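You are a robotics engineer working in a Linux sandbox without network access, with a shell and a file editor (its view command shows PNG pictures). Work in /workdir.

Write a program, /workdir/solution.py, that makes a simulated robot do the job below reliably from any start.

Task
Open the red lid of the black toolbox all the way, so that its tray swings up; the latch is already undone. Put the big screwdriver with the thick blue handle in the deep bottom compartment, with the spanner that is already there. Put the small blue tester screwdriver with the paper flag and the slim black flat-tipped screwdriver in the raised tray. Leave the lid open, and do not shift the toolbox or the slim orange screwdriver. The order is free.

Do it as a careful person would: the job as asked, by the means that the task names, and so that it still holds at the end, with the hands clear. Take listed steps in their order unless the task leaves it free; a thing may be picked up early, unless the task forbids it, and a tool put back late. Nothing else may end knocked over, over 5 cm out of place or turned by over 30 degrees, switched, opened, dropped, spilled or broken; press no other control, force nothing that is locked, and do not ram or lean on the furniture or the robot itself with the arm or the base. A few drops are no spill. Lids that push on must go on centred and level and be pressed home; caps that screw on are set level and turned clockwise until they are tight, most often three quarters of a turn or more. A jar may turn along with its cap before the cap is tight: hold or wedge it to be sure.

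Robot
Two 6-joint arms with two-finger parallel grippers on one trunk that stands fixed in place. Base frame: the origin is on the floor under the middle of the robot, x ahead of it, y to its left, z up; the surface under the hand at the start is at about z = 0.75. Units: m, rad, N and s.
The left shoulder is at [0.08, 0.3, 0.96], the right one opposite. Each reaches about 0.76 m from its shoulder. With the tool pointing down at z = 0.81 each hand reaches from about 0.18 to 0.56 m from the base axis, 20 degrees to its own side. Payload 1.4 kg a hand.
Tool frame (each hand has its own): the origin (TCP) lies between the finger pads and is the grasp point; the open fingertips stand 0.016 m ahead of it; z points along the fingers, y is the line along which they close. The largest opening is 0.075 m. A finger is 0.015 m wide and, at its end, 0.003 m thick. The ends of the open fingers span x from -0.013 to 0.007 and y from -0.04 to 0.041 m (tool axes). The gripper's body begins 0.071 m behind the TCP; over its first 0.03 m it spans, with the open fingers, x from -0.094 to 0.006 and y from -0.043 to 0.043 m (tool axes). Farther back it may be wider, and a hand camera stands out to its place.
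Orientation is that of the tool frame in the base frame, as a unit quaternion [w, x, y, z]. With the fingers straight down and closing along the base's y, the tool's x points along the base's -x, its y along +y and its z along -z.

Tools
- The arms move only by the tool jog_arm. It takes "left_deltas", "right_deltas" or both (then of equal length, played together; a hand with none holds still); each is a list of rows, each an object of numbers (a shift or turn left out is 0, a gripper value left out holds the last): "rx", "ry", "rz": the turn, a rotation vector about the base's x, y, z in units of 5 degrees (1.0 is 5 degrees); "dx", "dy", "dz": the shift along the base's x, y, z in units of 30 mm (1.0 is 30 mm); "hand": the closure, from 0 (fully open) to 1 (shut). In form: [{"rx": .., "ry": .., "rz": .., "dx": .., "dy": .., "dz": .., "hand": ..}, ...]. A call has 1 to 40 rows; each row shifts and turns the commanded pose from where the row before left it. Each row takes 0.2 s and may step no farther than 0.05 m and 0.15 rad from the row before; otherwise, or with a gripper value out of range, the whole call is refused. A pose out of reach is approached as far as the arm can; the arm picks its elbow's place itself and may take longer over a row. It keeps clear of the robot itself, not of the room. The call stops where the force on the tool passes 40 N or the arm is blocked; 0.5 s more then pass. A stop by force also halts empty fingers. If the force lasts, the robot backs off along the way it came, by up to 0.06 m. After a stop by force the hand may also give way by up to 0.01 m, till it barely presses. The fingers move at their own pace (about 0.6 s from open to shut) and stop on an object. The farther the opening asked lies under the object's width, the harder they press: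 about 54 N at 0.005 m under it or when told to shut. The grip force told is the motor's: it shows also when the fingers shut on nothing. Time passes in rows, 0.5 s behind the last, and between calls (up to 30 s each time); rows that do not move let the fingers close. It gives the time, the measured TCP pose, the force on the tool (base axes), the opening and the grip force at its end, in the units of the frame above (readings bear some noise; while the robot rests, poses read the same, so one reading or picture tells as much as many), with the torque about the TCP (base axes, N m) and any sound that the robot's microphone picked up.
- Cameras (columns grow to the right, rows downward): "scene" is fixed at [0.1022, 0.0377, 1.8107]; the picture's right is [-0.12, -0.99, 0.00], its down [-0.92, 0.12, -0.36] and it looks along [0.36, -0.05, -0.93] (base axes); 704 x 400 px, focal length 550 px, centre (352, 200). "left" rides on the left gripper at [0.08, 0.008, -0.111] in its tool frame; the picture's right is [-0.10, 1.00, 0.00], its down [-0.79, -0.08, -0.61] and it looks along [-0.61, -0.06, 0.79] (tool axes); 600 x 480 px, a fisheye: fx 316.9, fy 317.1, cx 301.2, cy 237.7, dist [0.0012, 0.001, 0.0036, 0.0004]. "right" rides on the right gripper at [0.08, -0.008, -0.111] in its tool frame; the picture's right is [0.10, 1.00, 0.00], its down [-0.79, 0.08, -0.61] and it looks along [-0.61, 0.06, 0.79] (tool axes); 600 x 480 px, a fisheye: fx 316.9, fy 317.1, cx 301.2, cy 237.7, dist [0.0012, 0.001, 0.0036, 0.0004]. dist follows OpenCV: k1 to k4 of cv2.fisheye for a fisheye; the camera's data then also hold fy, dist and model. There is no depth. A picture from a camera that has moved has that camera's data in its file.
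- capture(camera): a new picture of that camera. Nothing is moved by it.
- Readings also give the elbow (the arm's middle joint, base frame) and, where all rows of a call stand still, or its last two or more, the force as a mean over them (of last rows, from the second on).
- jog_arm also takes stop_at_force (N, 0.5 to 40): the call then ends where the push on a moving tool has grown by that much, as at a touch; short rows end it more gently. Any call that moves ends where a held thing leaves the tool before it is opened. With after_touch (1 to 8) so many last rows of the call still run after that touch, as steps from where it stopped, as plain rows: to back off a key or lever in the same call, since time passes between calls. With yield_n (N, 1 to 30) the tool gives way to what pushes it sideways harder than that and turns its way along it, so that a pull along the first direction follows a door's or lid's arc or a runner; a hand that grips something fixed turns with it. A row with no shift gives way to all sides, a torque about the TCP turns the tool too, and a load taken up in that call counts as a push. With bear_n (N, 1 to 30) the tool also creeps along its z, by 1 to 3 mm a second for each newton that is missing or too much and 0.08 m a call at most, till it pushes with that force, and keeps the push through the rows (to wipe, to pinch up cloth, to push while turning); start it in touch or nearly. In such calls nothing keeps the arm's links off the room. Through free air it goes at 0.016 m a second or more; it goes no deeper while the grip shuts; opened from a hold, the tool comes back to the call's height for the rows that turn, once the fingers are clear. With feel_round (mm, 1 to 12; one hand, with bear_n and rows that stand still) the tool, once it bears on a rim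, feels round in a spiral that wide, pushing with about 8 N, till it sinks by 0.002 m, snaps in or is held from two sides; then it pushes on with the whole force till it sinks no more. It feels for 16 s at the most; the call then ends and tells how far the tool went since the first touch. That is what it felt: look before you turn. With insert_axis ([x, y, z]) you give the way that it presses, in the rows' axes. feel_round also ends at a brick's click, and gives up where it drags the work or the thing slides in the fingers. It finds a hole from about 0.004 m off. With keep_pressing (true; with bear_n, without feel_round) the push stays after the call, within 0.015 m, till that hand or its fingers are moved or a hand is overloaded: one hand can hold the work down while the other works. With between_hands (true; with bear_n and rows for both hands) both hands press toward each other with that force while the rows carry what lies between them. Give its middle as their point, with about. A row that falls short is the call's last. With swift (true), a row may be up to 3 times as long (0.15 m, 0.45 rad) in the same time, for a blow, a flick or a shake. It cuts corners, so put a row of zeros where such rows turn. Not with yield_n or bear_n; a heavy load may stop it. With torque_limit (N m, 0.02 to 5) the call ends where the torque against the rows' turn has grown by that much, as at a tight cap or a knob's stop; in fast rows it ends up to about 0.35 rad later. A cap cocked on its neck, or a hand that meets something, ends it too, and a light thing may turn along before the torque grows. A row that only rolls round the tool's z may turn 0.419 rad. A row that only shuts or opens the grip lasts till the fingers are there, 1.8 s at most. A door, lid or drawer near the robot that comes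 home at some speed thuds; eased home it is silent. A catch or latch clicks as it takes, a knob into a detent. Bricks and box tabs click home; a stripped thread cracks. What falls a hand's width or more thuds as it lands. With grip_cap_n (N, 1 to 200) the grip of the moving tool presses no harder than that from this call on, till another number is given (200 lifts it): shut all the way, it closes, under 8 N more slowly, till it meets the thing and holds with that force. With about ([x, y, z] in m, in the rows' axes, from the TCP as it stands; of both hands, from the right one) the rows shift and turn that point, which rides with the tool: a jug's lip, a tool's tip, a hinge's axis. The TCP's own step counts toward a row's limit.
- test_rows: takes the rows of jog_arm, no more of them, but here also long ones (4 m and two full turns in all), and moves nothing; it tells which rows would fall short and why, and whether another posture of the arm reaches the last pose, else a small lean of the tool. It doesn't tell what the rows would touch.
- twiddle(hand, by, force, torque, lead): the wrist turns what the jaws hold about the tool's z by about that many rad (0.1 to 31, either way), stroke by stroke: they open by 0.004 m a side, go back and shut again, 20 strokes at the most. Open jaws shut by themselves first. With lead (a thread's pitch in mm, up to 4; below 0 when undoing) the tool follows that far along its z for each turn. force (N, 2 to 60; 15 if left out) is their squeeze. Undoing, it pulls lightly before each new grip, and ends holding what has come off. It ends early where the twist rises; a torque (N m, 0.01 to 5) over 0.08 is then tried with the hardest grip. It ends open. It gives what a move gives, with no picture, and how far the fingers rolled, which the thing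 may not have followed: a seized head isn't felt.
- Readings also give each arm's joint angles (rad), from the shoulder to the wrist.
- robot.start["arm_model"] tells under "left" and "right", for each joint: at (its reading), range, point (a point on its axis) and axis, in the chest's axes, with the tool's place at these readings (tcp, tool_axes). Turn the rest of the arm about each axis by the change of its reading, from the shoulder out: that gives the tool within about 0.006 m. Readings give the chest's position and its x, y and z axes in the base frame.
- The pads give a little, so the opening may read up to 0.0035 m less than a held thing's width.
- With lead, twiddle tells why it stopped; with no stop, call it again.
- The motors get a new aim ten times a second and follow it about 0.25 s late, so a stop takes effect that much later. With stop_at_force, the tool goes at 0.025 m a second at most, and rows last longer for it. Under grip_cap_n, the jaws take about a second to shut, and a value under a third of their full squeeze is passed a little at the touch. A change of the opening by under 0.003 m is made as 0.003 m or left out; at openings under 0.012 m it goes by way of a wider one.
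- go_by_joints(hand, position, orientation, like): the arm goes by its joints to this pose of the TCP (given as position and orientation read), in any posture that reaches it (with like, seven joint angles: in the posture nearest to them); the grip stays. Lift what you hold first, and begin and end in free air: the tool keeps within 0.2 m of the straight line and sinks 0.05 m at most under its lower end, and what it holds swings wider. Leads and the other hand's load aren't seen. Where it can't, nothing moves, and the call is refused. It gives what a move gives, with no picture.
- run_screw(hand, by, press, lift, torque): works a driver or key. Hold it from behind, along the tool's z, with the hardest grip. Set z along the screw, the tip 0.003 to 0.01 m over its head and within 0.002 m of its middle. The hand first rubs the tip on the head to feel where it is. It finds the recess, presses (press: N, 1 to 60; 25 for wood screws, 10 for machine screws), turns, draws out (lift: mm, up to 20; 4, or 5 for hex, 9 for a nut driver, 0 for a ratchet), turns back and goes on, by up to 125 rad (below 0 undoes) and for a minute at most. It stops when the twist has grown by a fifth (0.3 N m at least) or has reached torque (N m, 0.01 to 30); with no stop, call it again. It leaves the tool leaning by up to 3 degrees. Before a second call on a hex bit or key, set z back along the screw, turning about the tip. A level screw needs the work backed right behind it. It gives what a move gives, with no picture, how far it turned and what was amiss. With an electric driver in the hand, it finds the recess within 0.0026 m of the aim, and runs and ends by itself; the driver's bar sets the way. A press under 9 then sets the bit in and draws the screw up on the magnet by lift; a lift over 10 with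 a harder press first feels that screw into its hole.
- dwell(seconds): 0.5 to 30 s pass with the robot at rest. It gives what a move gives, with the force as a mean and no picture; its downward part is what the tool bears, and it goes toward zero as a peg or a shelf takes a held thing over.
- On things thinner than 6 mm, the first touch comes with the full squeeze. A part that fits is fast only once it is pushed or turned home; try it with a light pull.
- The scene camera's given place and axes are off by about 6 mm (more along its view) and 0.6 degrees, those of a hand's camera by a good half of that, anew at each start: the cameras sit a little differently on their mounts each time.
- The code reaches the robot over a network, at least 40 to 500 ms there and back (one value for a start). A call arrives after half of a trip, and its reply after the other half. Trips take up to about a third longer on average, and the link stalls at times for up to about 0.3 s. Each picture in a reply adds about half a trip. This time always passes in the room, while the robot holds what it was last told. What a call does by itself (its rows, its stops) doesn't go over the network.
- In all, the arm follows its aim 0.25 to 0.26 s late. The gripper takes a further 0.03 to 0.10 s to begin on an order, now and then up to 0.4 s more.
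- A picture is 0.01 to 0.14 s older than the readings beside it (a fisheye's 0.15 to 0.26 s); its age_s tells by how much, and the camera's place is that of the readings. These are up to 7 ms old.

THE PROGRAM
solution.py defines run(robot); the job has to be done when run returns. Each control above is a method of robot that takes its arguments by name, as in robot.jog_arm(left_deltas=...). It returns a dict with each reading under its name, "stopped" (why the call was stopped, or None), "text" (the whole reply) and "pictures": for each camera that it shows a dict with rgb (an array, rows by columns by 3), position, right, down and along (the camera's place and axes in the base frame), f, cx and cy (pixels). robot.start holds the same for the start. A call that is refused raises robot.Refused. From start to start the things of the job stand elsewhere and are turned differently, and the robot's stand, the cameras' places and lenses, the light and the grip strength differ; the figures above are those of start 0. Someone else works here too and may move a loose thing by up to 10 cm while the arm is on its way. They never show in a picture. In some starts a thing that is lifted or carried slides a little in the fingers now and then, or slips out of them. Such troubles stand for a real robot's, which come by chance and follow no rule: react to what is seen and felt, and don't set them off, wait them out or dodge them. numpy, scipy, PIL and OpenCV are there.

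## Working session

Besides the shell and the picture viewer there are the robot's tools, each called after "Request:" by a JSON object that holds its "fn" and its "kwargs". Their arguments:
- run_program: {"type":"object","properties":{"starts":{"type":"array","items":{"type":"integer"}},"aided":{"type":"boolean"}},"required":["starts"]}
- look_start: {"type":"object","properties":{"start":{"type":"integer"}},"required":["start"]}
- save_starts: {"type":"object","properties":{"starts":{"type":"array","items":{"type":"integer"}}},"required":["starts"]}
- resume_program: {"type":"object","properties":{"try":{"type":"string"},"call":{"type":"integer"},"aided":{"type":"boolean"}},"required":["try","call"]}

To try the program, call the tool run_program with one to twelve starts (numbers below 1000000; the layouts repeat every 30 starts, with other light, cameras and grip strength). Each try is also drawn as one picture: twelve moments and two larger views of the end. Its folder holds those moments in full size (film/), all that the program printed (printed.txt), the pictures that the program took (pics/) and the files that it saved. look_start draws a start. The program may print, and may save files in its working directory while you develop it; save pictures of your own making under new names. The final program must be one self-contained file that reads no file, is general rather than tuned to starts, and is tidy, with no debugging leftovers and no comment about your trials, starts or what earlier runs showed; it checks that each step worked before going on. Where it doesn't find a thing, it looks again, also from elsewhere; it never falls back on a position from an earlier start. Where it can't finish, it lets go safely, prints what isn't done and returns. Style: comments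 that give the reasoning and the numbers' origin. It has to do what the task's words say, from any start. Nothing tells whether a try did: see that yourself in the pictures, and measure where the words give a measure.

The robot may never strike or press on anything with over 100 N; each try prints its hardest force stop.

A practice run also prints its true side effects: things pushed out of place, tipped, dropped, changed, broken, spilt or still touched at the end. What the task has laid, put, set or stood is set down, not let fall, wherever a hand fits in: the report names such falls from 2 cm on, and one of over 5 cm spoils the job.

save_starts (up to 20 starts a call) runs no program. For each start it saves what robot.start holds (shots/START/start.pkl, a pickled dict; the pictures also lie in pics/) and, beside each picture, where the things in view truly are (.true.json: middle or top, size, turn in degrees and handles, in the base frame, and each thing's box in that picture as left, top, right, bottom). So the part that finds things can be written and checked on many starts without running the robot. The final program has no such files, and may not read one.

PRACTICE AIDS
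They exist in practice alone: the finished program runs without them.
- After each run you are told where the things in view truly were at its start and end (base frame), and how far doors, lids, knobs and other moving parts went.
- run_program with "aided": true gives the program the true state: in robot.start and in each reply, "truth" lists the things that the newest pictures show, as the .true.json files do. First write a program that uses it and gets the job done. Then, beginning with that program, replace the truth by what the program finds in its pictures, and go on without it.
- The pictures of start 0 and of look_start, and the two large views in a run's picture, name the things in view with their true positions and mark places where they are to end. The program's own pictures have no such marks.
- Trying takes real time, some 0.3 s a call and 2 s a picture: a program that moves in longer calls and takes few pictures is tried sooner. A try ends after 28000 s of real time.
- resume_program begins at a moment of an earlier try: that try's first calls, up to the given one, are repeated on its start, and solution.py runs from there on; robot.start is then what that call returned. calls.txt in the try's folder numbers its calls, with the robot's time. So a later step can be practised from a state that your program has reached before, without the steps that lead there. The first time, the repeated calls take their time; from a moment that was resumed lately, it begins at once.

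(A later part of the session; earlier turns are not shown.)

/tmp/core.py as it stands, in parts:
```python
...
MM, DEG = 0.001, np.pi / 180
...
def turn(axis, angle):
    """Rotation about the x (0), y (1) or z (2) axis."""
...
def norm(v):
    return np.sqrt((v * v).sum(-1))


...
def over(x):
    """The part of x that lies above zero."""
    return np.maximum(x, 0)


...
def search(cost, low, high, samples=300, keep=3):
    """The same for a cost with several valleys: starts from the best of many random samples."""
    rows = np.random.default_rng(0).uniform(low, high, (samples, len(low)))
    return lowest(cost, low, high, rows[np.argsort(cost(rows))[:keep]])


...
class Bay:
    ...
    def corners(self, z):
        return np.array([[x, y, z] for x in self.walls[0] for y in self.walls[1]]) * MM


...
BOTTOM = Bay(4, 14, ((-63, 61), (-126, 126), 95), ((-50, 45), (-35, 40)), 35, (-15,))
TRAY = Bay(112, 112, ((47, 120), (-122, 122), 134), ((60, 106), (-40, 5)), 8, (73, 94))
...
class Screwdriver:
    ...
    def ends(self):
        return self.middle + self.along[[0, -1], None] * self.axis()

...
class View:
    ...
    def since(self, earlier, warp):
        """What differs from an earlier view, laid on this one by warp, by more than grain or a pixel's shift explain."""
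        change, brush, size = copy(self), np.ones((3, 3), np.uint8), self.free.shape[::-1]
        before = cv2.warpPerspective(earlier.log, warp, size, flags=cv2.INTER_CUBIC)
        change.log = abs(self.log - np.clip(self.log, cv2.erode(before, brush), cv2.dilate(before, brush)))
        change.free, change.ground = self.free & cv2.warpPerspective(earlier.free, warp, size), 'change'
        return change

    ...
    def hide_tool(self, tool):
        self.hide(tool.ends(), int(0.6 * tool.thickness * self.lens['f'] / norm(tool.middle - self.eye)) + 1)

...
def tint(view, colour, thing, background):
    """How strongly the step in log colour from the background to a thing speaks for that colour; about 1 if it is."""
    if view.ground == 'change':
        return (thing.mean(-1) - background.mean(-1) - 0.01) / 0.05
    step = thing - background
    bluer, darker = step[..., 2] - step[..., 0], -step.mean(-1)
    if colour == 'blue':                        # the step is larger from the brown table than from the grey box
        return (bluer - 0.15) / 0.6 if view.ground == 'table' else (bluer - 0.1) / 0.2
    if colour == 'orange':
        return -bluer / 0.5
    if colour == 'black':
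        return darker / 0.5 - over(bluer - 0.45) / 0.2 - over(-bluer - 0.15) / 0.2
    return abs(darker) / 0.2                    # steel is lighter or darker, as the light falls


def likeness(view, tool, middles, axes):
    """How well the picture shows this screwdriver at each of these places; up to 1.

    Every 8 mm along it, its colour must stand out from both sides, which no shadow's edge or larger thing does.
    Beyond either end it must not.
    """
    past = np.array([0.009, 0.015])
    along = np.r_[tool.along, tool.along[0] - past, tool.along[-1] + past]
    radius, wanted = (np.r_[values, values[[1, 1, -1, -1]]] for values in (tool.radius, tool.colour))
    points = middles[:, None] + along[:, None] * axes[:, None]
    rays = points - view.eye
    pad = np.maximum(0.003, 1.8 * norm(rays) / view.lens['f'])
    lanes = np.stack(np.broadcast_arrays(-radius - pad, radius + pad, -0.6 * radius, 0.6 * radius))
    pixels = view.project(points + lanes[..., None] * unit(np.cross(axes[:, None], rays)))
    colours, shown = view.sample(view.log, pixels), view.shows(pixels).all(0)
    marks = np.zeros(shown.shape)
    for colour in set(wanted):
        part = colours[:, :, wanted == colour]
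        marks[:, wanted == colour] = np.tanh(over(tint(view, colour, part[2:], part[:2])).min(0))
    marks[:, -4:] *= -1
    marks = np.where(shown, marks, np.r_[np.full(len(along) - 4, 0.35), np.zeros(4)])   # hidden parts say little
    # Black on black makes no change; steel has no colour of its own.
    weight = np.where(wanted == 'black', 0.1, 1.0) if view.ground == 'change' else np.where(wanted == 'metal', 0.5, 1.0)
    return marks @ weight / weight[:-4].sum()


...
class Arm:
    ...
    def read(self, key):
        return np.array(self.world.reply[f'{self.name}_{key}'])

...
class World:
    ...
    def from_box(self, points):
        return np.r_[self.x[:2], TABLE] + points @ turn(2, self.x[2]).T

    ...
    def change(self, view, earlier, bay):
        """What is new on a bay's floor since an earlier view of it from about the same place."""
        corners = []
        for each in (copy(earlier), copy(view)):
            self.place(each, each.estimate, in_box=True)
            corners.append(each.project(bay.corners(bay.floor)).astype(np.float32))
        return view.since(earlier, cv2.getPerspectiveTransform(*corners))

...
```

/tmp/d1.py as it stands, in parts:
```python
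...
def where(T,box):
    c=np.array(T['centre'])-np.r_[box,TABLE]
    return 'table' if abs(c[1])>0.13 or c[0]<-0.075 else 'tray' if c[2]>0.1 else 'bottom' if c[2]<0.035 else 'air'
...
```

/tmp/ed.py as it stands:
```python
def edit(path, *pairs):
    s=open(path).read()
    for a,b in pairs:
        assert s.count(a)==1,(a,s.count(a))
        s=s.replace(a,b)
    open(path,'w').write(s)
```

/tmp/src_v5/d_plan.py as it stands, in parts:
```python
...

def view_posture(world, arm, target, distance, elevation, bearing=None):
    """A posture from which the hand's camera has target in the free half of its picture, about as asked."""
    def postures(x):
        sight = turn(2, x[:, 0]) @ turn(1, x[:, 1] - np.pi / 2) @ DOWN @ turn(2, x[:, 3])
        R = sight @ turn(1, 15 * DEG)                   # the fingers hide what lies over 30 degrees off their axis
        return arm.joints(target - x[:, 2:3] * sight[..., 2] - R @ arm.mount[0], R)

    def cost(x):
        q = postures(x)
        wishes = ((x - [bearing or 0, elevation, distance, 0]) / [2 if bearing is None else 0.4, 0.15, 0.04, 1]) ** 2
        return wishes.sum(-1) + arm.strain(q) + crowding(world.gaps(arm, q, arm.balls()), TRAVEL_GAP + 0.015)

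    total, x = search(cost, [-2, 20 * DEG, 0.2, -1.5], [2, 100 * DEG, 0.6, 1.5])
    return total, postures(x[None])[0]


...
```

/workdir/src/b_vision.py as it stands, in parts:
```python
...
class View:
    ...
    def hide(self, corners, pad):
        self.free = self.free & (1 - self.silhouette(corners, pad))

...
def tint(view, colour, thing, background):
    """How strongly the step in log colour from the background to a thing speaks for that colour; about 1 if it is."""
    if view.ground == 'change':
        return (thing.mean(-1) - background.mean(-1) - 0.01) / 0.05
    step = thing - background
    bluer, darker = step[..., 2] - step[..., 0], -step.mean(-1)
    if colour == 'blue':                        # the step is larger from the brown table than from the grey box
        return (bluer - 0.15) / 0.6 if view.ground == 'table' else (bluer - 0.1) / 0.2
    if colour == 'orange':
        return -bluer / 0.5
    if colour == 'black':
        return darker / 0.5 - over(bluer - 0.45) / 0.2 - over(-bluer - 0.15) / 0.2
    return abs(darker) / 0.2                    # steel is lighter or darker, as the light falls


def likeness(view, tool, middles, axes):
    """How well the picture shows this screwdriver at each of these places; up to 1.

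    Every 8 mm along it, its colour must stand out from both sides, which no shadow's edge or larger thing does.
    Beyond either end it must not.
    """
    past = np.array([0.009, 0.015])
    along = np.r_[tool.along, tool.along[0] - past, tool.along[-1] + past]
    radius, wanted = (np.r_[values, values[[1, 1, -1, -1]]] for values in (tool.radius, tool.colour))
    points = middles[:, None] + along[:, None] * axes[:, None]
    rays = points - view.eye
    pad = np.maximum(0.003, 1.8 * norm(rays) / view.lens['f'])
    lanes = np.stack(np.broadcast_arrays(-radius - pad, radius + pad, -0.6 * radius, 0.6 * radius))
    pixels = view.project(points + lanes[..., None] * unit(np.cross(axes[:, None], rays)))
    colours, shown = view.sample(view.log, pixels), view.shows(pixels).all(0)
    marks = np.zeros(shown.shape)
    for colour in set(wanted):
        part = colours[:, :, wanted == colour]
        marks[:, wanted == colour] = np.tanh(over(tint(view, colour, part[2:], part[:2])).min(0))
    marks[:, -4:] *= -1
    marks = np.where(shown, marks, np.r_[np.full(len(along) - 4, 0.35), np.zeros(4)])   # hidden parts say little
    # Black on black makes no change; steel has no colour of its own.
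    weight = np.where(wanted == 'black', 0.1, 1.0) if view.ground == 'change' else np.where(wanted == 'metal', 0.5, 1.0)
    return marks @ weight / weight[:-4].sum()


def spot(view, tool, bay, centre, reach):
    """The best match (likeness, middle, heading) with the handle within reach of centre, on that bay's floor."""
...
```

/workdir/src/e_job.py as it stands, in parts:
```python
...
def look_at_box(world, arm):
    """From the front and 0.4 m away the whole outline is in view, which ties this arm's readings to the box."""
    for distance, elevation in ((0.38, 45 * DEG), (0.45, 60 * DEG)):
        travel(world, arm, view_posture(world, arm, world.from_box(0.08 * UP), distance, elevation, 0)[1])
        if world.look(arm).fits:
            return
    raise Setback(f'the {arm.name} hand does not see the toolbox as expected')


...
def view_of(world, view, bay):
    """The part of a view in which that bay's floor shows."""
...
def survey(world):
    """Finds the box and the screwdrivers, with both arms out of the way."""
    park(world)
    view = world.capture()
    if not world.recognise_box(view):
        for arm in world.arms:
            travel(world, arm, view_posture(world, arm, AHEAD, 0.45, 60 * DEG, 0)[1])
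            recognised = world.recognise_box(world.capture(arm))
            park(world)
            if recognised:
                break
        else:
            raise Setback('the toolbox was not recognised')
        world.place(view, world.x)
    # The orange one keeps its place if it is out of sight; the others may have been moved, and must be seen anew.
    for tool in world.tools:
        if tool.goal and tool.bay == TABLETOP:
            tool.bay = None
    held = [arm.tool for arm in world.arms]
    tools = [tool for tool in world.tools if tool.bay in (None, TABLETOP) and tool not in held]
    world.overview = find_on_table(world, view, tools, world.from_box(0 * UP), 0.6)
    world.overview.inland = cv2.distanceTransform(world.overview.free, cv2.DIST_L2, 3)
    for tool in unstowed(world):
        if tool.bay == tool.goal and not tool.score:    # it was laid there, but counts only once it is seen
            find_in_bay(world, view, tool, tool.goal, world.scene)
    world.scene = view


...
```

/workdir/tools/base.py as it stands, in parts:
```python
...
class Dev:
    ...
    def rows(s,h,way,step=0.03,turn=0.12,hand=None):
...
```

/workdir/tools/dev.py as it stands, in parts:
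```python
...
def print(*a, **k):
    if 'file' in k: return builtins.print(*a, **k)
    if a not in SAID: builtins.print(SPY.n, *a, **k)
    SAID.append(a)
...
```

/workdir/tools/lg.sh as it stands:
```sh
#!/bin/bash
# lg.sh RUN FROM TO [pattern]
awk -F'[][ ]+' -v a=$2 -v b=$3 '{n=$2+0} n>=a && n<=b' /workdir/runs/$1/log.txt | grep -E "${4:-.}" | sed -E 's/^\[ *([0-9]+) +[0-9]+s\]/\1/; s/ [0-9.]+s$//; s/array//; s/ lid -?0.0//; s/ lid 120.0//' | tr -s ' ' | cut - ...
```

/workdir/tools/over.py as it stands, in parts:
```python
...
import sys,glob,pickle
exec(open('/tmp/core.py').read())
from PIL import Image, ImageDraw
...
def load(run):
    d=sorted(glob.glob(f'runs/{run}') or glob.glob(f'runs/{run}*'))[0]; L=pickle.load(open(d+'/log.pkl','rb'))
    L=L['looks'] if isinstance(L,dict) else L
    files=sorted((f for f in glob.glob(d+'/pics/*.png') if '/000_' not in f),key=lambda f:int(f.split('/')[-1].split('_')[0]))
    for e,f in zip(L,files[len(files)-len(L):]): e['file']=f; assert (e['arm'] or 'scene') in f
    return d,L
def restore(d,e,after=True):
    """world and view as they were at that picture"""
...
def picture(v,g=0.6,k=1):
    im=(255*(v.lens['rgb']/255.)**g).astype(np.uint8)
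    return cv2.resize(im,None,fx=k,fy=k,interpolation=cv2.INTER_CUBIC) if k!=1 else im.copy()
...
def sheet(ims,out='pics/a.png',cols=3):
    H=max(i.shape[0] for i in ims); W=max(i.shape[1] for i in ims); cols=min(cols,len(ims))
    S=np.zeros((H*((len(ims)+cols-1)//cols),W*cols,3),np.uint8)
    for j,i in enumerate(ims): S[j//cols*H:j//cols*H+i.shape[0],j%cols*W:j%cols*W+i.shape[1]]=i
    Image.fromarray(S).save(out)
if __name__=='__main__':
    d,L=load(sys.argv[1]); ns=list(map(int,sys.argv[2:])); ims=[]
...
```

Request:
{"fn": "run_program", "kwargs": {"starts": [989230,556787,19,4,13,1], "aided": true}}

```text
start 989230: the program ran to its end; ended at 342 s after 136 calls; force stops 0; side effects: none; picture: runs/034_start989230/film.png
truly, at the start (base frame, m): toolbox lid middle [0.539, 0.044, 0.871], turned to -0.0 degrees (shut 0.0, open 120.0); big cross-head screwdriver middle [0.477, 0.302, 0.76], turned -43.0 degrees; mains tester screwdriver middle [0.584, -0.22, 0.756], turned -42.0 degrees; slim flat screwdriver middle [0.613, 0.21, 0.755], turned 175.0 degrees; tester flag label middle [0.585, -0.247, 0.754], turned to 4.0 degrees (shut 0.0, open 170.0); slim cross-head screwdriver middle [0.608, -0.356, 0.755], turned 0.0 degrees; toolbox latch middle [0.462, 0.044, 0.81], turned to 160.0 degrees (shut 0.0, open 160.0); toolbox handle middle [0.568, 0.044, 0.88], turned to -0.0 degrees (shut 0.0, open 90.0); toolbox middle [0.536, 0.044, 0.797], turned -90.0 degrees
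truly, at the end (base frame, m): toolbox lid middle [0.674, 0.044, 0.897], turned to 120.0 degrees (shut 0.0, open 120.0); big cross-head screwdriver middle [0.519, 0.051, 0.766], turned -93.0 degrees; toolbox bottom top [0.528, 0.044, 0.754], turned -90.0 degrees; mains tester screwdriver middle [0.615, 0.033, 0.868], turned 94.0 degrees; toolbox tray inside top [0.621, 0.019, 0.862], turned -90.0 degrees; slim flat screwdriver middle [0.63, 0.046, 0.867], turned 91.0 degrees
truly, parts that move: toolbox lid turns from 0 (shut) to 120 (open) degrees: -0 at the start, -0 to 120 on the way, 120 at the end; tester flag label turns from 0 (shut) to 170 (open) degrees: 4 at the start, 4 to 4.1 on the way, 4.1 at the end; toolbox latch turns from 0 (shut) to 160 (open) degrees: 160 at the start, 160 to 160 on the way, 160 at the end; toolbox handle turns from 0 (shut) to 90 (open) degrees: -0 at the start, -0 to -0 on the way, 0 at the end; toolbox tray turns from 0 (shut) to 120 (open) degrees: 120 at the start, 120 to 120 on the way, 120 at the end; right tray link turns from 0 (shut) to 120 (open) degrees: 120 at the start, 120 to 120 on the way, 120 at the end; left tray link turns from 0 (shut) to 120 (open) degrees: 120 at the start, 120 to 120 on the way, 120 at the end
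71 Setback: the slim black screwdriver is not where it was seen.
136 Done: the lid is open and the screwdrivers are in their places.
136 END cpu 57

start 556787: the program ran to its end; ended at 297 s after 129 calls; force stops 0; side effects: none; picture: runs/034_start556787/film.png
truly, at the start (base frame, m): toolbox lid middle [0.579, -0.05, 0.871], turned to -0.0 degrees (shut 0.0, open 120.0); big cross-head screwdriver middle [0.543, 0.34, 0.76], turned -5.0 degrees; mains tester screwdriver middle [0.592, -0.266, 0.756], turned 150.0 degrees; toolbox tray inside top [0.586, -0.075, 0.834], turned -90.0 degrees; slim flat screwdriver middle [0.635, 0.264, 0.755], turned -26.0 degrees; tester flag label middle [0.586, -0.24, 0.754], turned to 4.0 degrees (shut 0.0, open 170.0); toolbox latch middle [0.502, -0.05, 0.81], turned to 160.0 degrees (shut 0.0, open 160.0); slim cross-head screwdriver middle [0.648, -0.45, 0.755], turned 0.0 degrees; toolbox middle [0.576, -0.05, 0.797], turned -90.0 degrees; toolbox handle middle [0.608, -0.05, 0.88], turned to -0.0 degrees (shut 0.0, open 90.0); right cable port cover middle [0.8, -0.399, 0.738], turned -90.0 degrees
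truly, at the end (base frame, m): toolbox lid middle [0.714, -0.05, 0.897], turned to 120.0 degrees (shut 0.0, open 120.0); big cross-head screwdriver middle [0.554, -0.041, 0.768], turned -82.0 degrees; toolbox bottom top [0.568, -0.05, 0.754], turned -90.0 degrees; mains tester screwdriver middle [0.668, -0.078, 0.868], turned -92.0 degrees; toolbox tray inside top [0.661, -0.075, 0.862], turned -90.0 degrees; slim flat screwdriver middle [0.684, -0.059, 0.867], turned -93.0 degrees
truly, parts that move: toolbox lid turns from 0 (shut) to 120 (open) degrees: -0 at the start, -0 to 120 on the way, 120 at the end; tester flag label turns from 0 (shut) to 170 (open) degrees: 4 at the start, -26.4 to 4.1 on the way, -26.4 at the end; toolbox latch turns from 0 (shut) to 160 (open) degrees: 160 at the start, 160 to 160 on the way, 160 at the end; toolbox handle turns from 0 (shut) to 90 (open) degrees: -0 at the start, -0 to -0 on the way, 0 at the end; toolbox tray turns from 0 (shut) to 120 (open) degrees: 120 at the start, 120 to 120 on the way, 120 at the end; left tray link turns from 0 (shut) to 120 (open) degrees: 120 at the start, 120 to 120 on the way, 120 at the end; right tray link turns from 0 (shut) to 120 (open) degrees: 120 at the start, 120 to 120 on the way, 120 at the end
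129 Done: the lid is open and the screwdrivers are in their places.
129 END cpu 52

start 19: the program ran to its end; ended at 348 s after 154 calls; force stops 0; side effects: none; picture: runs/034_start19/film.png
truly, at the start (base frame, m): toolbox lid middle [0.662, -0.05, 0.871], turned to -0.0 degrees (shut 0.0, open 120.0); big cross-head screwdriver middle [0.5, 0.157, 0.76], turned 121.0 degrees; mains tester screwdriver middle [0.569, -0.334, 0.756], turned 8.0 degrees; toolbox tray inside top [0.669, -0.075, 0.834], turned -90.0 degrees; slim flat screwdriver middle [0.639, 0.245, 0.755], turned -14.0 degrees; tester flag label middle [0.59, -0.352, 0.754], turned to 4.0 degrees (shut 0.0, open 170.0); toolbox latch middle [0.585, -0.05, 0.81], turned to 160.0 degrees (shut 0.0, open 160.0); slim cross-head screwdriver middle [0.731, -0.45, 0.755], turned 0.0 degrees; toolbox middle [0.659, -0.05, 0.797], turned -90.0 degrees; toolbox handle middle [0.691, -0.05, 0.88], turned to -0.0 degrees (shut 0.0, open 90.0)
truly, at the end (base frame, m): toolbox lid middle [0.796, -0.051, 0.897], turned to 120.0 degrees (shut 0.0, open 120.0); big cross-head screwdriver middle [0.675, -0.071, 0.775], turned 93.0 degrees; toolbox bottom top [0.65, -0.05, 0.754], turned -90.0 degrees; mains tester screwdriver middle [0.75, -0.089, 0.868], turned 100.0 degrees; toolbox tray inside top [0.743, -0.076, 0.862], turned -90.0 degrees; slim flat screwdriver middle [0.76, -0.073, 0.867], turned 100.0 degrees
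truly, parts that move: toolbox lid turns from 0 (shut) to 120 (open) degrees: -0 at the start, -0 to 120 on the way, 120 at the end; tester flag label turns from 0 (shut) to 170 (open) degrees: 4 at the start, -20.5 to 4.1 on the way, -20.5 at the end; toolbox latch turns from 0 (shut) to 160 (open) degrees: 160 at the start, 160 to 160 on the way, 160 at the end; toolbox handle turns from 0 (shut) to 90 (open) degrees: -0 at the start, -0 to 0.1 on the way, 0.1 at the end; left tray link turns from 0 (shut) to 120 (open) degrees: 120 at the start, 120 to 120 on the way, 120 at the end; toolbox tray turns from 0 (shut) to 120 (open) degrees: 120 at the start, 120 to 120 on the way, 120 at the end; right tray link turns from 0 (shut) to 120 (open) degrees: 120 at the start, 120 to 120 on the way, 120 at the end
154 Done: the lid is open and the screwdrivers are in their places.
154 END cpu 65

start 4: the program ran to its end; ended at 308 s after 137 calls; force stops 0; side effects: none; picture: runs/034_start4/film.png
truly, at the start (base frame, m): toolbox lid middle [0.539, -0.077, 0.871], turned to -0.0 degrees (shut 0.0, open 120.0); big cross-head screwdriver middle [0.452, 0.332, 0.76], turned -90.0 degrees; mains tester screwdriver middle [0.596, -0.416, 0.756], turned 165.0 degrees; slim flat screwdriver middle [0.636, 0.252, 0.755], turned -18.0 degrees; tester flag label middle [0.583, -0.392, 0.754], turned to 4.0 degrees (shut 0.0, open 170.0); toolbox latch middle [0.462, -0.077, 0.81], turned to 160.0 degrees (shut 0.0, open 160.0); toolbox handle middle [0.568, -0.077, 0.88], turned to -0.0 degrees (shut 0.0, open 90.0); toolbox middle [0.536, -0.077, 0.797], turned -90.0 degrees; slim cross-head screwdriver middle [0.608, -0.477, 0.755], turned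 0.0 degrees; right cable port cover middle [0.8, -0.349, 0.738], turned -90.0 degrees
truly, at the end (base frame, m): toolbox lid middle [0.674, -0.077, 0.897], turned to 120.0 degrees (shut 0.0, open 120.0); big cross-head screwdriver middle [0.514, -0.058, 0.763], turned -92.0 degrees; toolbox bottom top [0.528, -0.077, 0.754], turned -90.0 degrees; mains tester screwdriver middle [0.633, -0.109, 0.868], turned -88.0 degrees; toolbox tray inside top [0.621, -0.102, 0.862], turned -90.0 degrees; slim flat screwdriver middle [0.648, -0.078, 0.867], turned -89.0 degrees
truly, parts that move: toolbox lid turns from 0 (shut) to 120 (open) degrees: -0 at the start, -0 to 120 on the way, 120 at the end; tester flag label turns from 0 (shut) to 170 (open) degrees: 4 at the start, -22.5 to 4 on the way, -22.4 at the end; toolbox latch turns from 0 (shut) to 160 (open) degrees: 160 at the start, 160 to 160 on the way, 160 at the end; toolbox handle turns from 0 (shut) to 90 (open) degrees: -0 at the start, -0 to -0 on the way, 0 at the end; left tray link turns from 0 (shut) to 120 (open) degrees: 120 at the start, 120 to 120 on the way, 120 at the end; toolbox tray turns from 0 (shut) to 120 (open) degrees: 120 at the start, 120 to 120 on the way, 120 at the end; right tray link turns from 0 (shut) to 120 (open) degrees: 120 at the start, 120 to 120 on the way, 120 at the end
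137 Done: the lid is open and the screwdrivers are in their places.
137 END cpu 46

start 13: the program ran to its end; ended at 322 s after 131 calls; force stops 0; side effects: none; picture: runs/034_start13/film.png
truly, at the start (base frame, m): toolbox lid middle [0.573, -0.05, 0.871], turned to -0.0 degrees (shut 0.0, open 120.0); big cross-head screwdriver middle [0.426, 0.161, 0.76], turned -90.0 degrees; mains tester screwdriver middle [0.458, -0.334, 0.756], turned 163.0 degrees; slim flat screwdriver middle [0.564, 0.206, 0.755], turned 118.0 degrees; tester flag label middle [0.446, -0.309, 0.754], turned to 4.0 degrees (shut 0.0, open 170.0); toolbox latch middle [0.496, -0.05, 0.81], turned to 160.0 degrees (shut 0.0, open 160.0); slim cross-head screwdriver middle [0.642, -0.45, 0.755], turned 0.0 degrees; toolbox middle [0.57, -0.05, 0.797], turned -90.0 degrees; toolbox handle middle [0.602, -0.05, 0.88], turned to -0.0 degrees (shut 0.0, open 90.0); right cable port cover middle [0.75, -0.399, 0.738], turned -90.0 degrees
truly, at the end (base frame, m): toolbox lid middle [0.708, -0.05, 0.897], turned to 120.0 degrees (shut 0.0, open 120.0); big cross-head screwdriver middle [0.544, -0.044, 0.763], turned -89.0 degrees; toolbox bottom top [0.562, -0.05, 0.754], turned -90.0 degrees; mains tester screwdriver middle [0.661, -0.076, 0.868], turned 95.0 degrees; toolbox tray inside top [0.655, -0.075, 0.862], turned -90.0 degrees; slim flat screwdriver middle [0.678, -0.037, 0.867], turned 91.0 degrees
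truly, parts that move: toolbox lid turns from 0 (shut) to 120 (open) degrees: -0 at the start, -0 to 120 on the way, 120 at the end; tester flag label turns from 0 (shut) to 170 (open) degrees: 4 at the start, 4 to 4.1 on the way, 4 at the end; toolbox latch turns from 0 (shut) to 160 (open) degrees: 160 at the start, 160 to 160 on the way, 160 at the end; toolbox handle turns from 0 (shut) to 90 (open) degrees: -0 at the start, -0 to -0 on the way, 0 at the end; left tray link turns from 0 (shut) to 120 (open) degrees: 120 at the start, 120 to 120 on the way, 120 at the end; toolbox tray turns from 0 (shut) to 120 (open) degrees: 120 at the start, 120 to 120 on the way, 120 at the end; right tray link turns from 0 (shut) to 120 (open) degrees: 120 at the start, 120 to 120 on the way, 120 at the end
131 Done: the lid is open and the screwdrivers are in their places.
131 END cpu 44

start 1: the program ran to its end; ended at 291 s after 127 calls; force stops 0; side effects: none; picture: runs/034_start1/film.png
truly, at the start (base frame, m): toolbox lid middle [0.416, -0.1, 0.871], turned to -0.0 degrees (shut 0.0, open 120.0); big cross-head screwdriver middle [0.327, 0.176, 0.76], turned -90.0 degrees; mains tester screwdriver middle [0.395, -0.35, 0.756], turned 0.0 degrees; toolbox tray inside top [0.423, -0.125, 0.834], turned -90.0 degrees; slim flat screwdriver middle [0.543, 0.21, 0.755], turned -88.0 degrees; tester flag label middle [0.413, -0.37, 0.754], turned to 4.0 degrees (shut 0.0, open 170.0); toolbox handle middle [0.445, -0.1, 0.88], turned to -0.0 degrees (shut 0.0, open 90.0); toolbox latch middle [0.339, -0.1, 0.81], turned to 160.0 degrees (shut 0.0, open 160.0); toolbox middle [0.413, -0.1, 0.797], turned -90.0 degrees; slim cross-head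 screwdriver middle [0.485, -0.5, 0.755], turned 0.0 degrees
truly, at the end (base frame, m): toolbox lid middle [0.551, -0.1, 0.897], turned to 120.0 degrees (shut 0.0, open 120.0); big cross-head screwdriver middle [0.396, -0.097, 0.768], turned -87.0 degrees; toolbox bottom top [0.405, -0.1, 0.754], turned -90.0 degrees; mains tester screwdriver middle [0.488, -0.119, 0.868], turned 87.0 degrees; toolbox tray inside top [0.498, -0.125, 0.862], turned -90.0 degrees; slim flat screwdriver middle [0.515, -0.106, 0.867], turned -84.0 degrees; slim cross-head screwdriver middle [0.485, -0.5, 0.755], turned 0.0 degrees
truly, parts that move: toolbox lid turns from 0 (shut) to 120 (open) degrees: -0 at the start, -0 to 120 on the way, 120 at the end; tester flag label turns from 0 (shut) to 170 (open) degrees: 4 at the start, 3.6 to 4.1 on the way, 3.6 at the end; toolbox handle turns from 0 (shut) to 90 (open) degrees: -0 at the start, -0 to -0 on the way, 0 at the end; toolbox latch turns from 0 (shut) to 160 (open) degrees: 160 at the start, 160 to 160 on the way, 160 at the end; toolbox tray turns from 0 (shut) to 120 (open) degrees: 120 at the start, 120 to 120 on the way, 120 at the end; left tray link turns from 0 (shut) to 120 (open) degrees: 120 at the start, 120 to 120 on the way, 120 at the end; right tray link turns from 0 (shut) to 120 (open) degrees: 120 at the start, 120 to 120 on the way, 120 at the end
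127 Done: the lid is open and the screwdrivers are in their places.
127 END cpu 49
```

```bash
cd /workdir && for r in 989230 556787 19 4 13 1; do echo == $r; W=130 tools/lg.sh 034_start$r 40 210 'spot (left|right).*(tray|bottom)|SETB' | head -12; done; cat > /tmp/t3.py <<'P'
import sys; sys.path.insert(0,'tools')
from over import *
import re
np.set_printoptions(precision=2)
ims=[]
def pair(run):
    d,L=load(run)
    n1=int(re.search(r'\[ *(\d+) +\d+s\] +spot (left|right) slim black tray',open(d+'/log.txt').read()).group(1))
    e1=[e for e in L if e['n']==n1][0]
    e0=[e for e in L if e['n']<n1 and e['arm']==e1['arm'] and e['tools'][1][2]=='table' and e['tool'] is None]
    e0=min(e0,key=lambda e:norm(e['reading']-e1['reading']))
    w,a=restore(d,e0); w,b=restore(d,e1); t=w.tools[1]; out=[]
    for bay in (TRAY,BOTTOM):
        c=view_of(w,w.change(b,a,bay),bay)
        s,m,h=spot(c,t,bay,w.from_box(bay.corners(0).mean(0)),0.13); out.append(s)
        if bay==TRAY:
            im=np.clip(c.log*600*(0.2+0.8*c.free[...,None]),0,255).astype(np.uint8)
            t.middle,t.heading=m,h; c.hide(t.ends(),14); out.append(spot(c,t,bay,w.from_box(bay.corners(0).mean(0)),0.13)[0])
    print(run,'tray, null tray, null bottom',np.array(out),(e0['reading']-e1['reading'])/DEG)
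    return [picture(b)[:260,60:540],im[:260,60:540]]
for r in (989230,556787,19,4,13,1): ims+=pair(f'034_start{r}')
sheet(ims,cols=4)
P
python3 /tmp/t3.py
```

```text
== 989230
64 spot left big blue s bottom 0.81 (([515.8, 53.2, 766.5]), 268) err [-3.2 2.2 0.5] 1.3
71 SETBACK the slim black screwdriver is not where it was seen
104 spot left slim black tray 0.96 (([617.5, 56.9, 867.2]), 91) err [-12.5 10.9 0.2] 0.2
134 spot left blue teste tray 0.97 (([605.2, 36.6, 869. ]), 96) err [-9.8 3.6 1. ] 1.7
== 556787
67 spot right big blue s bottom 0.92 (([558.2, -42.5, 766.5]), 277) err [ 4.2 -1.5 -1.5] -0.8
97 spot left slim black tray 0.94 (([681.5, -61.3, 867.2]), 448) err [ 6.5 -2.3 0.2] -178.6
127 spot right blue teste tray 0.99 (([666.9, -87.8, 869. ]), 267) err [-1.1 -9.8 1. ] -1.2
== 19
61 spot right big blue s bottom 0.92 (([674. , -74. , 766.5]), 97) err [-1. -3. -8.5] 4.5
123 spot right slim black tray 1.00 (([753. , -77.6, 867.2]), 98) err [-6. -4.6 0.2] -0.1
152 spot right blue teste tray 0.98 (([745.3, -86.7, 869. ]), 101) err [-4.7 2.3 1. ] 1.2
== 4
66 spot right big blue s bottom 0.92 (([519.2, -59.1, 766.5]), 268) err [ 5.2 -1.1 3.5] -0.1
101 spot left slim black tray 0.97 (([649.8, -80.6, 867.2]), 273) err [ 2.8 -2.6 0.2] 0.7
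135 spot right blue teste tray 0.96 (([ 631.2, -120.4, 869. ]), 270) err [ -1.8 -11.4 1. ] -1.9
== 13
64 spot right big blue s bottom 0.94 (([549.9, -43.9, 766.5]), 270) err [5.9 0.1 3.5] -0.9
100 spot left slim black tray 1.00 (([685.2, -45. , 867.2]), 267) err [ 7.2 -8. 0.2] 177.6
129 spot right blue teste tray 0.98 (([666.1, -83.5, 869. ]), 95) err [ 5.1 -7.5 1. ] -0.1
== 1
63 spot right big blue s bottom 0.91 (([395.1, -99.2, 766.5]), 273) err [-0.9 -2.2 -1.5] 0.2
95 spot left slim black tray 1.00 (([ 515.3, -107.1, 867.2]), 275) err [ 0.3 -1.1 0.2] -1.2
125 spot right blue teste tray 0.92 (([ 490.9, -119.6, 869. ]), 88) err [ 2.9 -0.6 1. ] 1.4
034_start989230 tray, null tray, null bottom [0.79 0.57 0.94] [ 0.37  0.27  0.04  0.24 -0.84  0.02]
034_start556787 tray, null tray, null bottom [0.94 0.59 0.7 ] [-0.35  0.04 -0.22  0.86  0.08  0.42]
034_start19 tray, null tray, null bottom [1.   0.48 0.52] [ 0.13  0.35 -0.24  0.49  0.   -0.32]
034_start4 tray, null tray, null bottom [0.97 0.55 0.89] [-1.27 -0.05 -0.66  0.29  1.21  6.48]
034_start13 tray, null tray, null bottom [0.99 0.81 1.  ] [-17.39  -7.32   5.47   1.71  19.81 -54.89]
034_start1 tray, null tray, null bottom [1.   0.41 0.44] [-0.49 -0.16  0.79 -0.5   0.63 -0.07]
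```

View /workdir/pics/a.png

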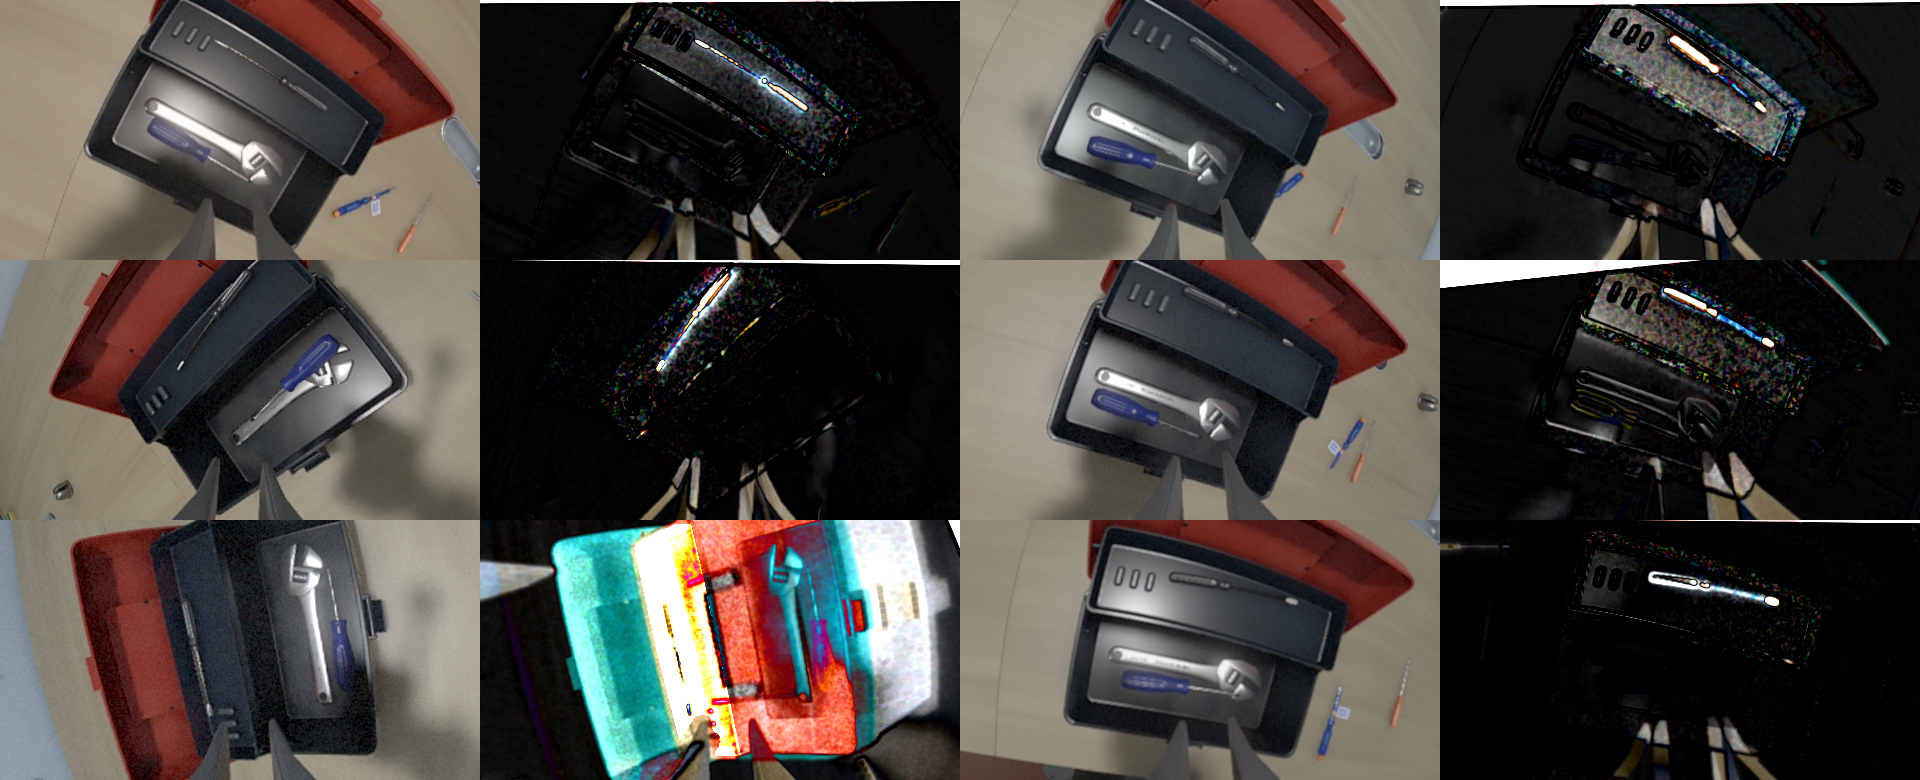

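```bash
cd /workdir && cat > /tmp/t6.py <<'P'
import sys; sys.path.insert(0,'tools')
src=open('/tmp/core.py').read()
src=src.replace("return (thing.mean(-1) - background.mean(-1) - 0.01) / 0.05","return (thing.mean(-1) - background.mean(-1) - PAR[0]) / PAR[1]")
src=src.replace("np.where(wanted == 'black', 0.1, 1.0) if","np.where(wanted == 'black', PAR[2], 1.0) if")
src=src.replace("        change.log = abs(self.log - np.clip(","        before += PAR[3]*np.median((self.log - before)[self.free > 0], 0)\n        change.log = abs(self.log - np.clip(")
open('/tmp/core2.py','w').write(src)
exec(open('tools/over.py').read().replace('/tmp/core.py','/tmp/core2.py').replace("__name__=='__main__'","0"))
import re
np.set_printoptions(precision=2)
PAR=[0]*4
def pair(run):
    d,L=load(run)
    n1=int(re.search(r'\[ *(\d+) +\d+s\] +spot (left|right) slim black tray',open(d+'/log.txt').read()).group(1))
    e1=[e for e in L if e['n']==n1][0]
    e0=[e for e in L if e['n']<n1 and e['arm']==e1['arm'] and e['is_open'] and e['tools'][1][2]=='table' and e['tool'] is None and e['tools'][0][2]=='bottom']
    e0=min(e0,key=lambda e:norm(e['reading']-e1['reading']))
    w,a=restore(d,e0); w,b=restore(d,e1); t=w.tools[1]; rows=[]
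    b.hide_tool(w.tools[0])
    for par in V:
        PAR[:]=par; out=[]
        for bay in (TRAY,BOTTOM):
            c=view_of(w,w.change(b,a,bay),bay)
            s,m,h=spot(c,t,bay,w.from_box(bay.corners(0).mean(0)),0.13); out.append(s)
            if bay==TRAY:
                out.append(np.cos(h-e1['tools'][1][1])>0 if e1['tools'][1][1] else 9)
                c.hide(m+t.along[[0,-1],None]*turn(2,h)[:,0],14); out.append(spot(c,t,bay,w.from_box(bay.corners(0).mean(0)),0.13)[0])
        rows.append(out)
    return rows
V=[(0.01,0.05,0.1,0),(0.01,0.05,0.1,1),(0.01,0.05,1,1),(0.01,0.1,1,1),(0.02,0.1,0.5,1),(0.03,0.1,1,1)]
R=np.array([pair(f'034_start{r}') for r in (989230,556787,19,4,1)]+[pair(f'033_start{r}') for r in (4,556787,19)])
for k,v in enumerate(V): print(v); print(R[:,k].T)
P
python3 /tmp/t6.py
```

```text
(0.01, 0.05, 0.1, 0)
[[0.96 0.94 1.   0.97 1.   0.97 0.98 0.96]
 [1.   0.   1.   1.   1.   0.   1.   1.  ]
 [0.4  0.59 0.48 0.55 0.41 0.96 0.93 0.72]
 [0.81 0.67 0.52 0.89 0.41 0.97 0.97 0.4 ]]
(0.01, 0.05, 0.1, 1)
[[0.96 0.99 1.   0.99 1.   0.96 0.98 0.96]
 [0.   0.   1.   1.   1.   1.   1.   1.  ]
 [0.42 0.45 0.42 0.46 0.42 0.96 0.93 0.64]
 [0.75 0.45 0.5  0.88 0.45 0.97 0.96 0.41]]
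(0.01, 0.05, 1, 1)
[[0.89 0.98 0.96 0.97 0.99 0.8  0.88 0.81]
 [1.   1.   1.   1.   1.   1.   1.   1.  ]
 [0.38 0.4  0.39 0.5  0.39 0.76 0.66 0.5 ]
 [0.59 0.43 0.42 0.64 0.42 0.88 0.9  0.44]]
(0.01, 0.1, 1, 1)
[[0.81 0.87 0.89 0.88 0.92 0.74 0.85 0.8 ]
 [1.   1.   1.   1.   1.   1.   1.   1.  ]
 [0.37 0.37 0.37 0.41 0.35 0.66 0.64 0.46]
 [0.47 0.41 0.38 0.52 0.37 0.71 0.77 0.4 ]]
(0.02, 0.1, 0.5, 1)
[[0.79 0.87 0.94 0.88 0.93 0.81 0.89 0.86]
 [1.   0.   1.   1.   1.   0.   1.   1.  ]
 [0.36 0.35 0.36 0.4  0.35 0.81 0.75 0.37]
 [0.56 0.39 0.37 0.46 0.35 0.77 0.74 0.38]]
(0.03, 0.1, 1, 1)
[[0.6  0.81 0.93 0.84 0.89 0.71 0.84 0.8 ]
 [1.   1.   1.   1.   1.   0.   1.   1.  ]
 [0.35 0.35 0.37 0.38 0.35 0.72 0.64 0.38]
 [0.42 0.41 0.4  0.49 0.36 0.66 0.63 0.39]]
```

```bash
cd /workdir && cat > /tmp/t7.py <<'P'
import sys; sys.path.insert(0,'tools')
src=open('/tmp/core.py').read()
src=src.replace("return (thing.mean(-1) - background.mean(-1) - 0.01) / 0.05","return (thing.mean(-1) - background.mean(-1) - PAR[0]) / PAR[1]")
src=src.replace("np.where(wanted == 'black', 0.1, 1.0) if view.ground == 'change'","np.where(wanted == 'black', PAR[2], 1.0) if view.ground == 'change' and PAR[2]")
src=src.replace("        change.log = abs(self.log - np.clip(","        before += np.median((self.log - before)[self.free > 0], 0)\n        change.log = abs(self.log - np.clip(")
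open('/tmp/core2.py','w').write(src)
exec(open('tools/over.py').read().replace('/tmp/core.py','/tmp/core2.py').replace("__name__=='__main__'","0"))
from multiprocessing import Pool
cv2.setNumThreads(1)
PAR=[0]*3
V=[(0.01,0.05,0.1),(0.01,0.05,0),(0.01,0.1,0),(0.01,0.1,1)]
def job(run):
    try: d,L=load(run)
    except Exception as ex: return []
    S=[e for e in L if e['arm'] is None]; out=[]
    for e0,e1 in zip(S,S[1:]):
        if not e0['is_open']: continue
        new=[i for i in range(3) if e1['tools'][i][2] in('tray','bottom') and e0['tools'][i][2]=='table']
        if len(new)!=1: continue
        w,a=restore(d,e0); w,b=restore(d,e1); i=new[0]
        def sc(t,bay):
            c=view_of(w,w.change(b,a,bay),bay); r=[]
            for v in V:
                PAR[:]=v; r.append(spot(c,w.tools[t],bay,w.from_box(bay.corners(0).mean(0)),0.13)[0])
            return r
        out.append((run,['big','black','tester'][i],sc(i,w.tools[i].goal)))
        if i==0: out.append((run,'null black tray',sc(1,TRAY)))
    return out
if __name__=='__main__':
    runs=[r.split('/')[1] for r in sorted(glob.glob('runs/02[2-68]_*')+glob.glob('runs/031_*'))]
    with Pool(2) as p: R=sum(p.map(job,runs),[])
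    np.set_printoptions(precision=2)
    print(V)
    for kind in sorted({r[1] for r in R}):
        s=np.sort(np.array([r[2] for r in R if r[1]==kind]),0)
        print(kind,len(s),'over 0.6:',(s>0.6).sum(0),' median',np.median(s,0),'max',s[-1])
P
time python3 /tmp/t7.py
```

```text
[(0.01, 0.05, 0.1), (0.01, 0.05, 0), (0.01, 0.1, 0), (0.01, 0.1, 1)]
big 40 over 0.6: [37 37 36 35]  median [0.81 0.86 0.83 0.77] max [1. 1. 1. 1.]
black 39 over 0.6: [37 35 30 33]  median [0.95 0.9  0.78 0.79] max [1.   0.98 0.95 0.96]
null black tray 40 over 0.6: [1 0 0 0]  median [0.39 0.37 0.35 0.35] max [0.65 0.43 0.4  0.44]
tester 38 over 0.6: [37 37 37 37]  median [0.98 0.98 0.93 0.93] max [1. 1. 1. 1.]
real	1m18.250s
user	2m31.122s
sys	0m1.620s
```

```bash
cd /workdir && python3 - <<'P'
exec(open('/tmp/ed.py').read())
edit('src/b_vision.py',
("""        return (thing.mean(-1) - background.mean(-1) - 0.01) / 0.05
""","""        return (thing.mean(-1) - background.mean(-1) - 0.01) / 0.1
"""),
("""    if view.ground == 'change':
""","""    if view.ground == 'change':                 # even black on black changes the light by a tenth
"""),
("""    # Black on black makes no change; steel has no colour of its own.
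    weight = np.where(wanted == 'black', 0.1, 1.0) if view.ground == 'change' else np.where(wanted == 'metal', 0.5, 1.0)
""","""    weight = np.where(wanted == 'metal', 0.5, 1.0)      # steel has no colour of its own
"""),
("""        change.log = abs(self.log - np.clip(""","""        before += np.median(self.log - before, (0, 1))              # the exposure may differ
        change.log = abs(self.log - np.clip("""))
edit('src/d_plan.py',
("def view_posture(world, arm, target, distance, elevation, bearing=None):\n    \"\"\"A posture from which the hand's camera has target in the free half of its picture, about as asked.\"\"\"",
 "def view_posture(world, arm, target, distance, elevation):\n    \"\"\"A posture from which the hand's camera faces target and has it in the free half of its picture, about as asked.\"\"\""),
("((x - [bearing or 0, elevation, distance, 0]) / [2 if bearing is None else 0.4, 0.15, 0.04, 1]) ** 2","((x - [0, elevation, distance, 0]) / [0.4, 0.15, 0.04, 1]) ** 2       # first the bearing, last the roll"))
edit('src/e_job.py',
("distance, elevation, 0)[1])","distance, elevation)[1])"),
("0.45, 60 * DEG, 0)[1])","0.45, 60 * DEG)[1])"))
P
tools/build.sh; awk 'length>120{print FILENAME":"FNR": "length}' src/*.py; grep -n -A16 "^def view_posture" solution.py
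```

```text
src/b_vision.py:64: 121
src/d_plan.py:172: 121
src/d_plan.py:180: 121
1165:def view_posture(world, arm, target, distance, elevation):
1166-    """A posture from which the hand's camera faces target and has it in the free half of its picture, about as asked."""
1167-    def postures(x):
1168-        sight = turn(2, x[:, 0]) @ turn(1, x[:, 1] - np.pi / 2) @ DOWN @ turn(2, x[:, 3])
1169-        R = sight @ turn(1, 15 * DEG)                   # the fingers hide what lies over 30 degrees off their axis
1170-        return arm.joints(target - x[:, 2:3] * sight[..., 2] - R @ arm.mount[0], R)
1171-
1172-    def cost(x):
1173-        q = postures(x)
1174-        wishes = ((x - [0, elevation, distance, 0]) / [0.4, 0.15, 0.04, 1]) ** 2       # first the bearing, last the roll
1175-        return wishes.sum(-1) + arm.strain(q) + crowding(world.gaps(arm, q, arm.balls()), TRAVEL_GAP + 0.015)
1176-
1177-    total, x = search(cost, [-2, 20 * DEG, 0.2, -1.5], [2, 100 * DEG, 0.6, 1.5])
1178-    return total, postures(x[None])[0]
1179-
1180-
1181-# The lid's catch is 8 mm deep, and under it there are 9 mm of room above the hanging latch. The hand is held level
```

Request:
{"fn": "save_starts", "kwargs": {"starts": [100021,100022,100023,100024,100025,100026,100027,100028,100029,100030,100031,100032,100033,100034,100035,100036,100037,100038,100039,100040]}}

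```text
shots/100021: start.pkl, pics/000_scene.true.json, pics/000_right.true.json, pics/000_left.true.json
shots/100022: start.pkl, pics/000_scene.true.json, pics/000_right.true.json, pics/000_left.true.json
shots/100023: start.pkl, pics/000_scene.true.json, pics/000_right.true.json, pics/000_left.true.json
shots/100024: start.pkl, pics/000_scene.true.json, pics/000_right.true.json, pics/000_left.true.json
shots/100025: start.pkl, pics/000_scene.true.json, pics/000_right.true.json, pics/000_left.true.json
shots/100026: start.pkl, pics/000_scene.true.json, pics/000_right.true.json, pics/000_left.true.json
shots/100027: start.pkl, pics/000_scene.true.json, pics/000_right.true.json, pics/000_left.true.json
shots/100028: start.pkl, pics/000_scene.true.json, pics/000_right.true.json, pics/000_left.true.json
shots/100029: start.pkl, pics/000_scene.true.json, pics/000_right.true.json, pics/000_left.true.json
shots/100030: start.pkl, pics/000_scene.true.json, pics/000_right.true.json, pics/000_left.true.json
shots/100031: start.pkl, pics/000_scene.true.json, pics/000_right.true.json, pics/000_left.true.json
shots/100032: start.pkl, pics/000_scene.true.json, pics/000_right.true.json, pics/000_left.true.json
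shots/100033: start.pkl, pics/000_scene.true.json, pics/000_right.true.json, pics/000_left.true.json
shots/100034: start.pkl, pics/000_scene.true.json, pics/000_right.true.json, pics/000_left.true.json
shots/100035: start.pkl, pics/000_scene.true.json, pics/000_right.true.json, pics/000_left.true.json
shots/100036: start.pkl, pics/000_scene.true.json, pics/000_right.true.json, pics/000_left.true.json
shots/100037: start.pkl, pics/000_scene.true.json, pics/000_right.true.json, pics/000_left.true.json
shots/100038: start.pkl, pics/000_scene.true.json, pics/000_right.true.json, pics/000_left.true.json
shots/100039: start.pkl, pics/000_scene.true.json, pics/000_right.true.json, pics/000_left.true.json
shots/100040: start.pkl, pics/000_scene.true.json, pics/000_right.true.json, pics/000_left.true.json
```

Request:
{"fn": "save_starts", "kwargs": {"starts": [100041,100042,100043,100044,100045,100046,100047,100048,100049,100050,100051,100052,100053,100054,100055,100056,100057,100058,100059,100060]}}

```text
shots/100041: start.pkl, pics/000_scene.true.json, pics/000_right.true.json, pics/000_left.true.json
shots/100042: start.pkl, pics/000_scene.true.json, pics/000_right.true.json, pics/000_left.true.json
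shots/100043: start.pkl, pics/000_scene.true.json, pics/000_right.true.json, pics/000_left.true.json
shots/100044: start.pkl, pics/000_scene.true.json, pics/000_right.true.json, pics/000_left.true.json
shots/100045: start.pkl, pics/000_scene.true.json, pics/000_right.true.json, pics/000_left.true.json
shots/100046: start.pkl, pics/000_scene.true.json, pics/000_right.true.json, pics/000_left.true.json
shots/100047: start.pkl, pics/000_scene.true.json, pics/000_right.true.json, pics/000_left.true.json
shots/100048: start.pkl, pics/000_scene.true.json, pics/000_right.true.json, pics/000_left.true.json
shots/100049: start.pkl, pics/000_scene.true.json, pics/000_right.true.json, pics/000_left.true.json
shots/100050: start.pkl, pics/000_scene.true.json, pics/000_right.true.json, pics/000_left.true.json
shots/100051: start.pkl, pics/000_scene.true.json, pics/000_right.true.json, pics/000_left.true.json
shots/100052: start.pkl, pics/000_scene.true.json, pics/000_right.true.json, pics/000_left.true.json
shots/100053: start.pkl, pics/000_scene.true.json, pics/000_right.true.json, pics/000_left.true.json
shots/100054: start.pkl, pics/000_scene.true.json, pics/000_right.true.json, pics/000_left.true.json
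shots/100055: start.pkl, pics/000_scene.true.json, pics/000_right.true.json, pics/000_left.true.json
shots/100056: start.pkl, pics/000_scene.true.json, pics/000_right.true.json, pics/000_left.true.json
shots/100057: start.pkl, pics/000_scene.true.json, pics/000_right.true.json, pics/000_left.true.json
shots/100058: start.pkl, pics/000_scene.true.json, pics/000_right.true.json, pics/000_left.true.json
shots/100059: start.pkl, pics/000_scene.true.json, pics/000_right.true.json, pics/000_left.true.json
shots/100060: start.pkl, pics/000_scene.true.json, pics/000_right.true.json, pics/000_left.true.json
```

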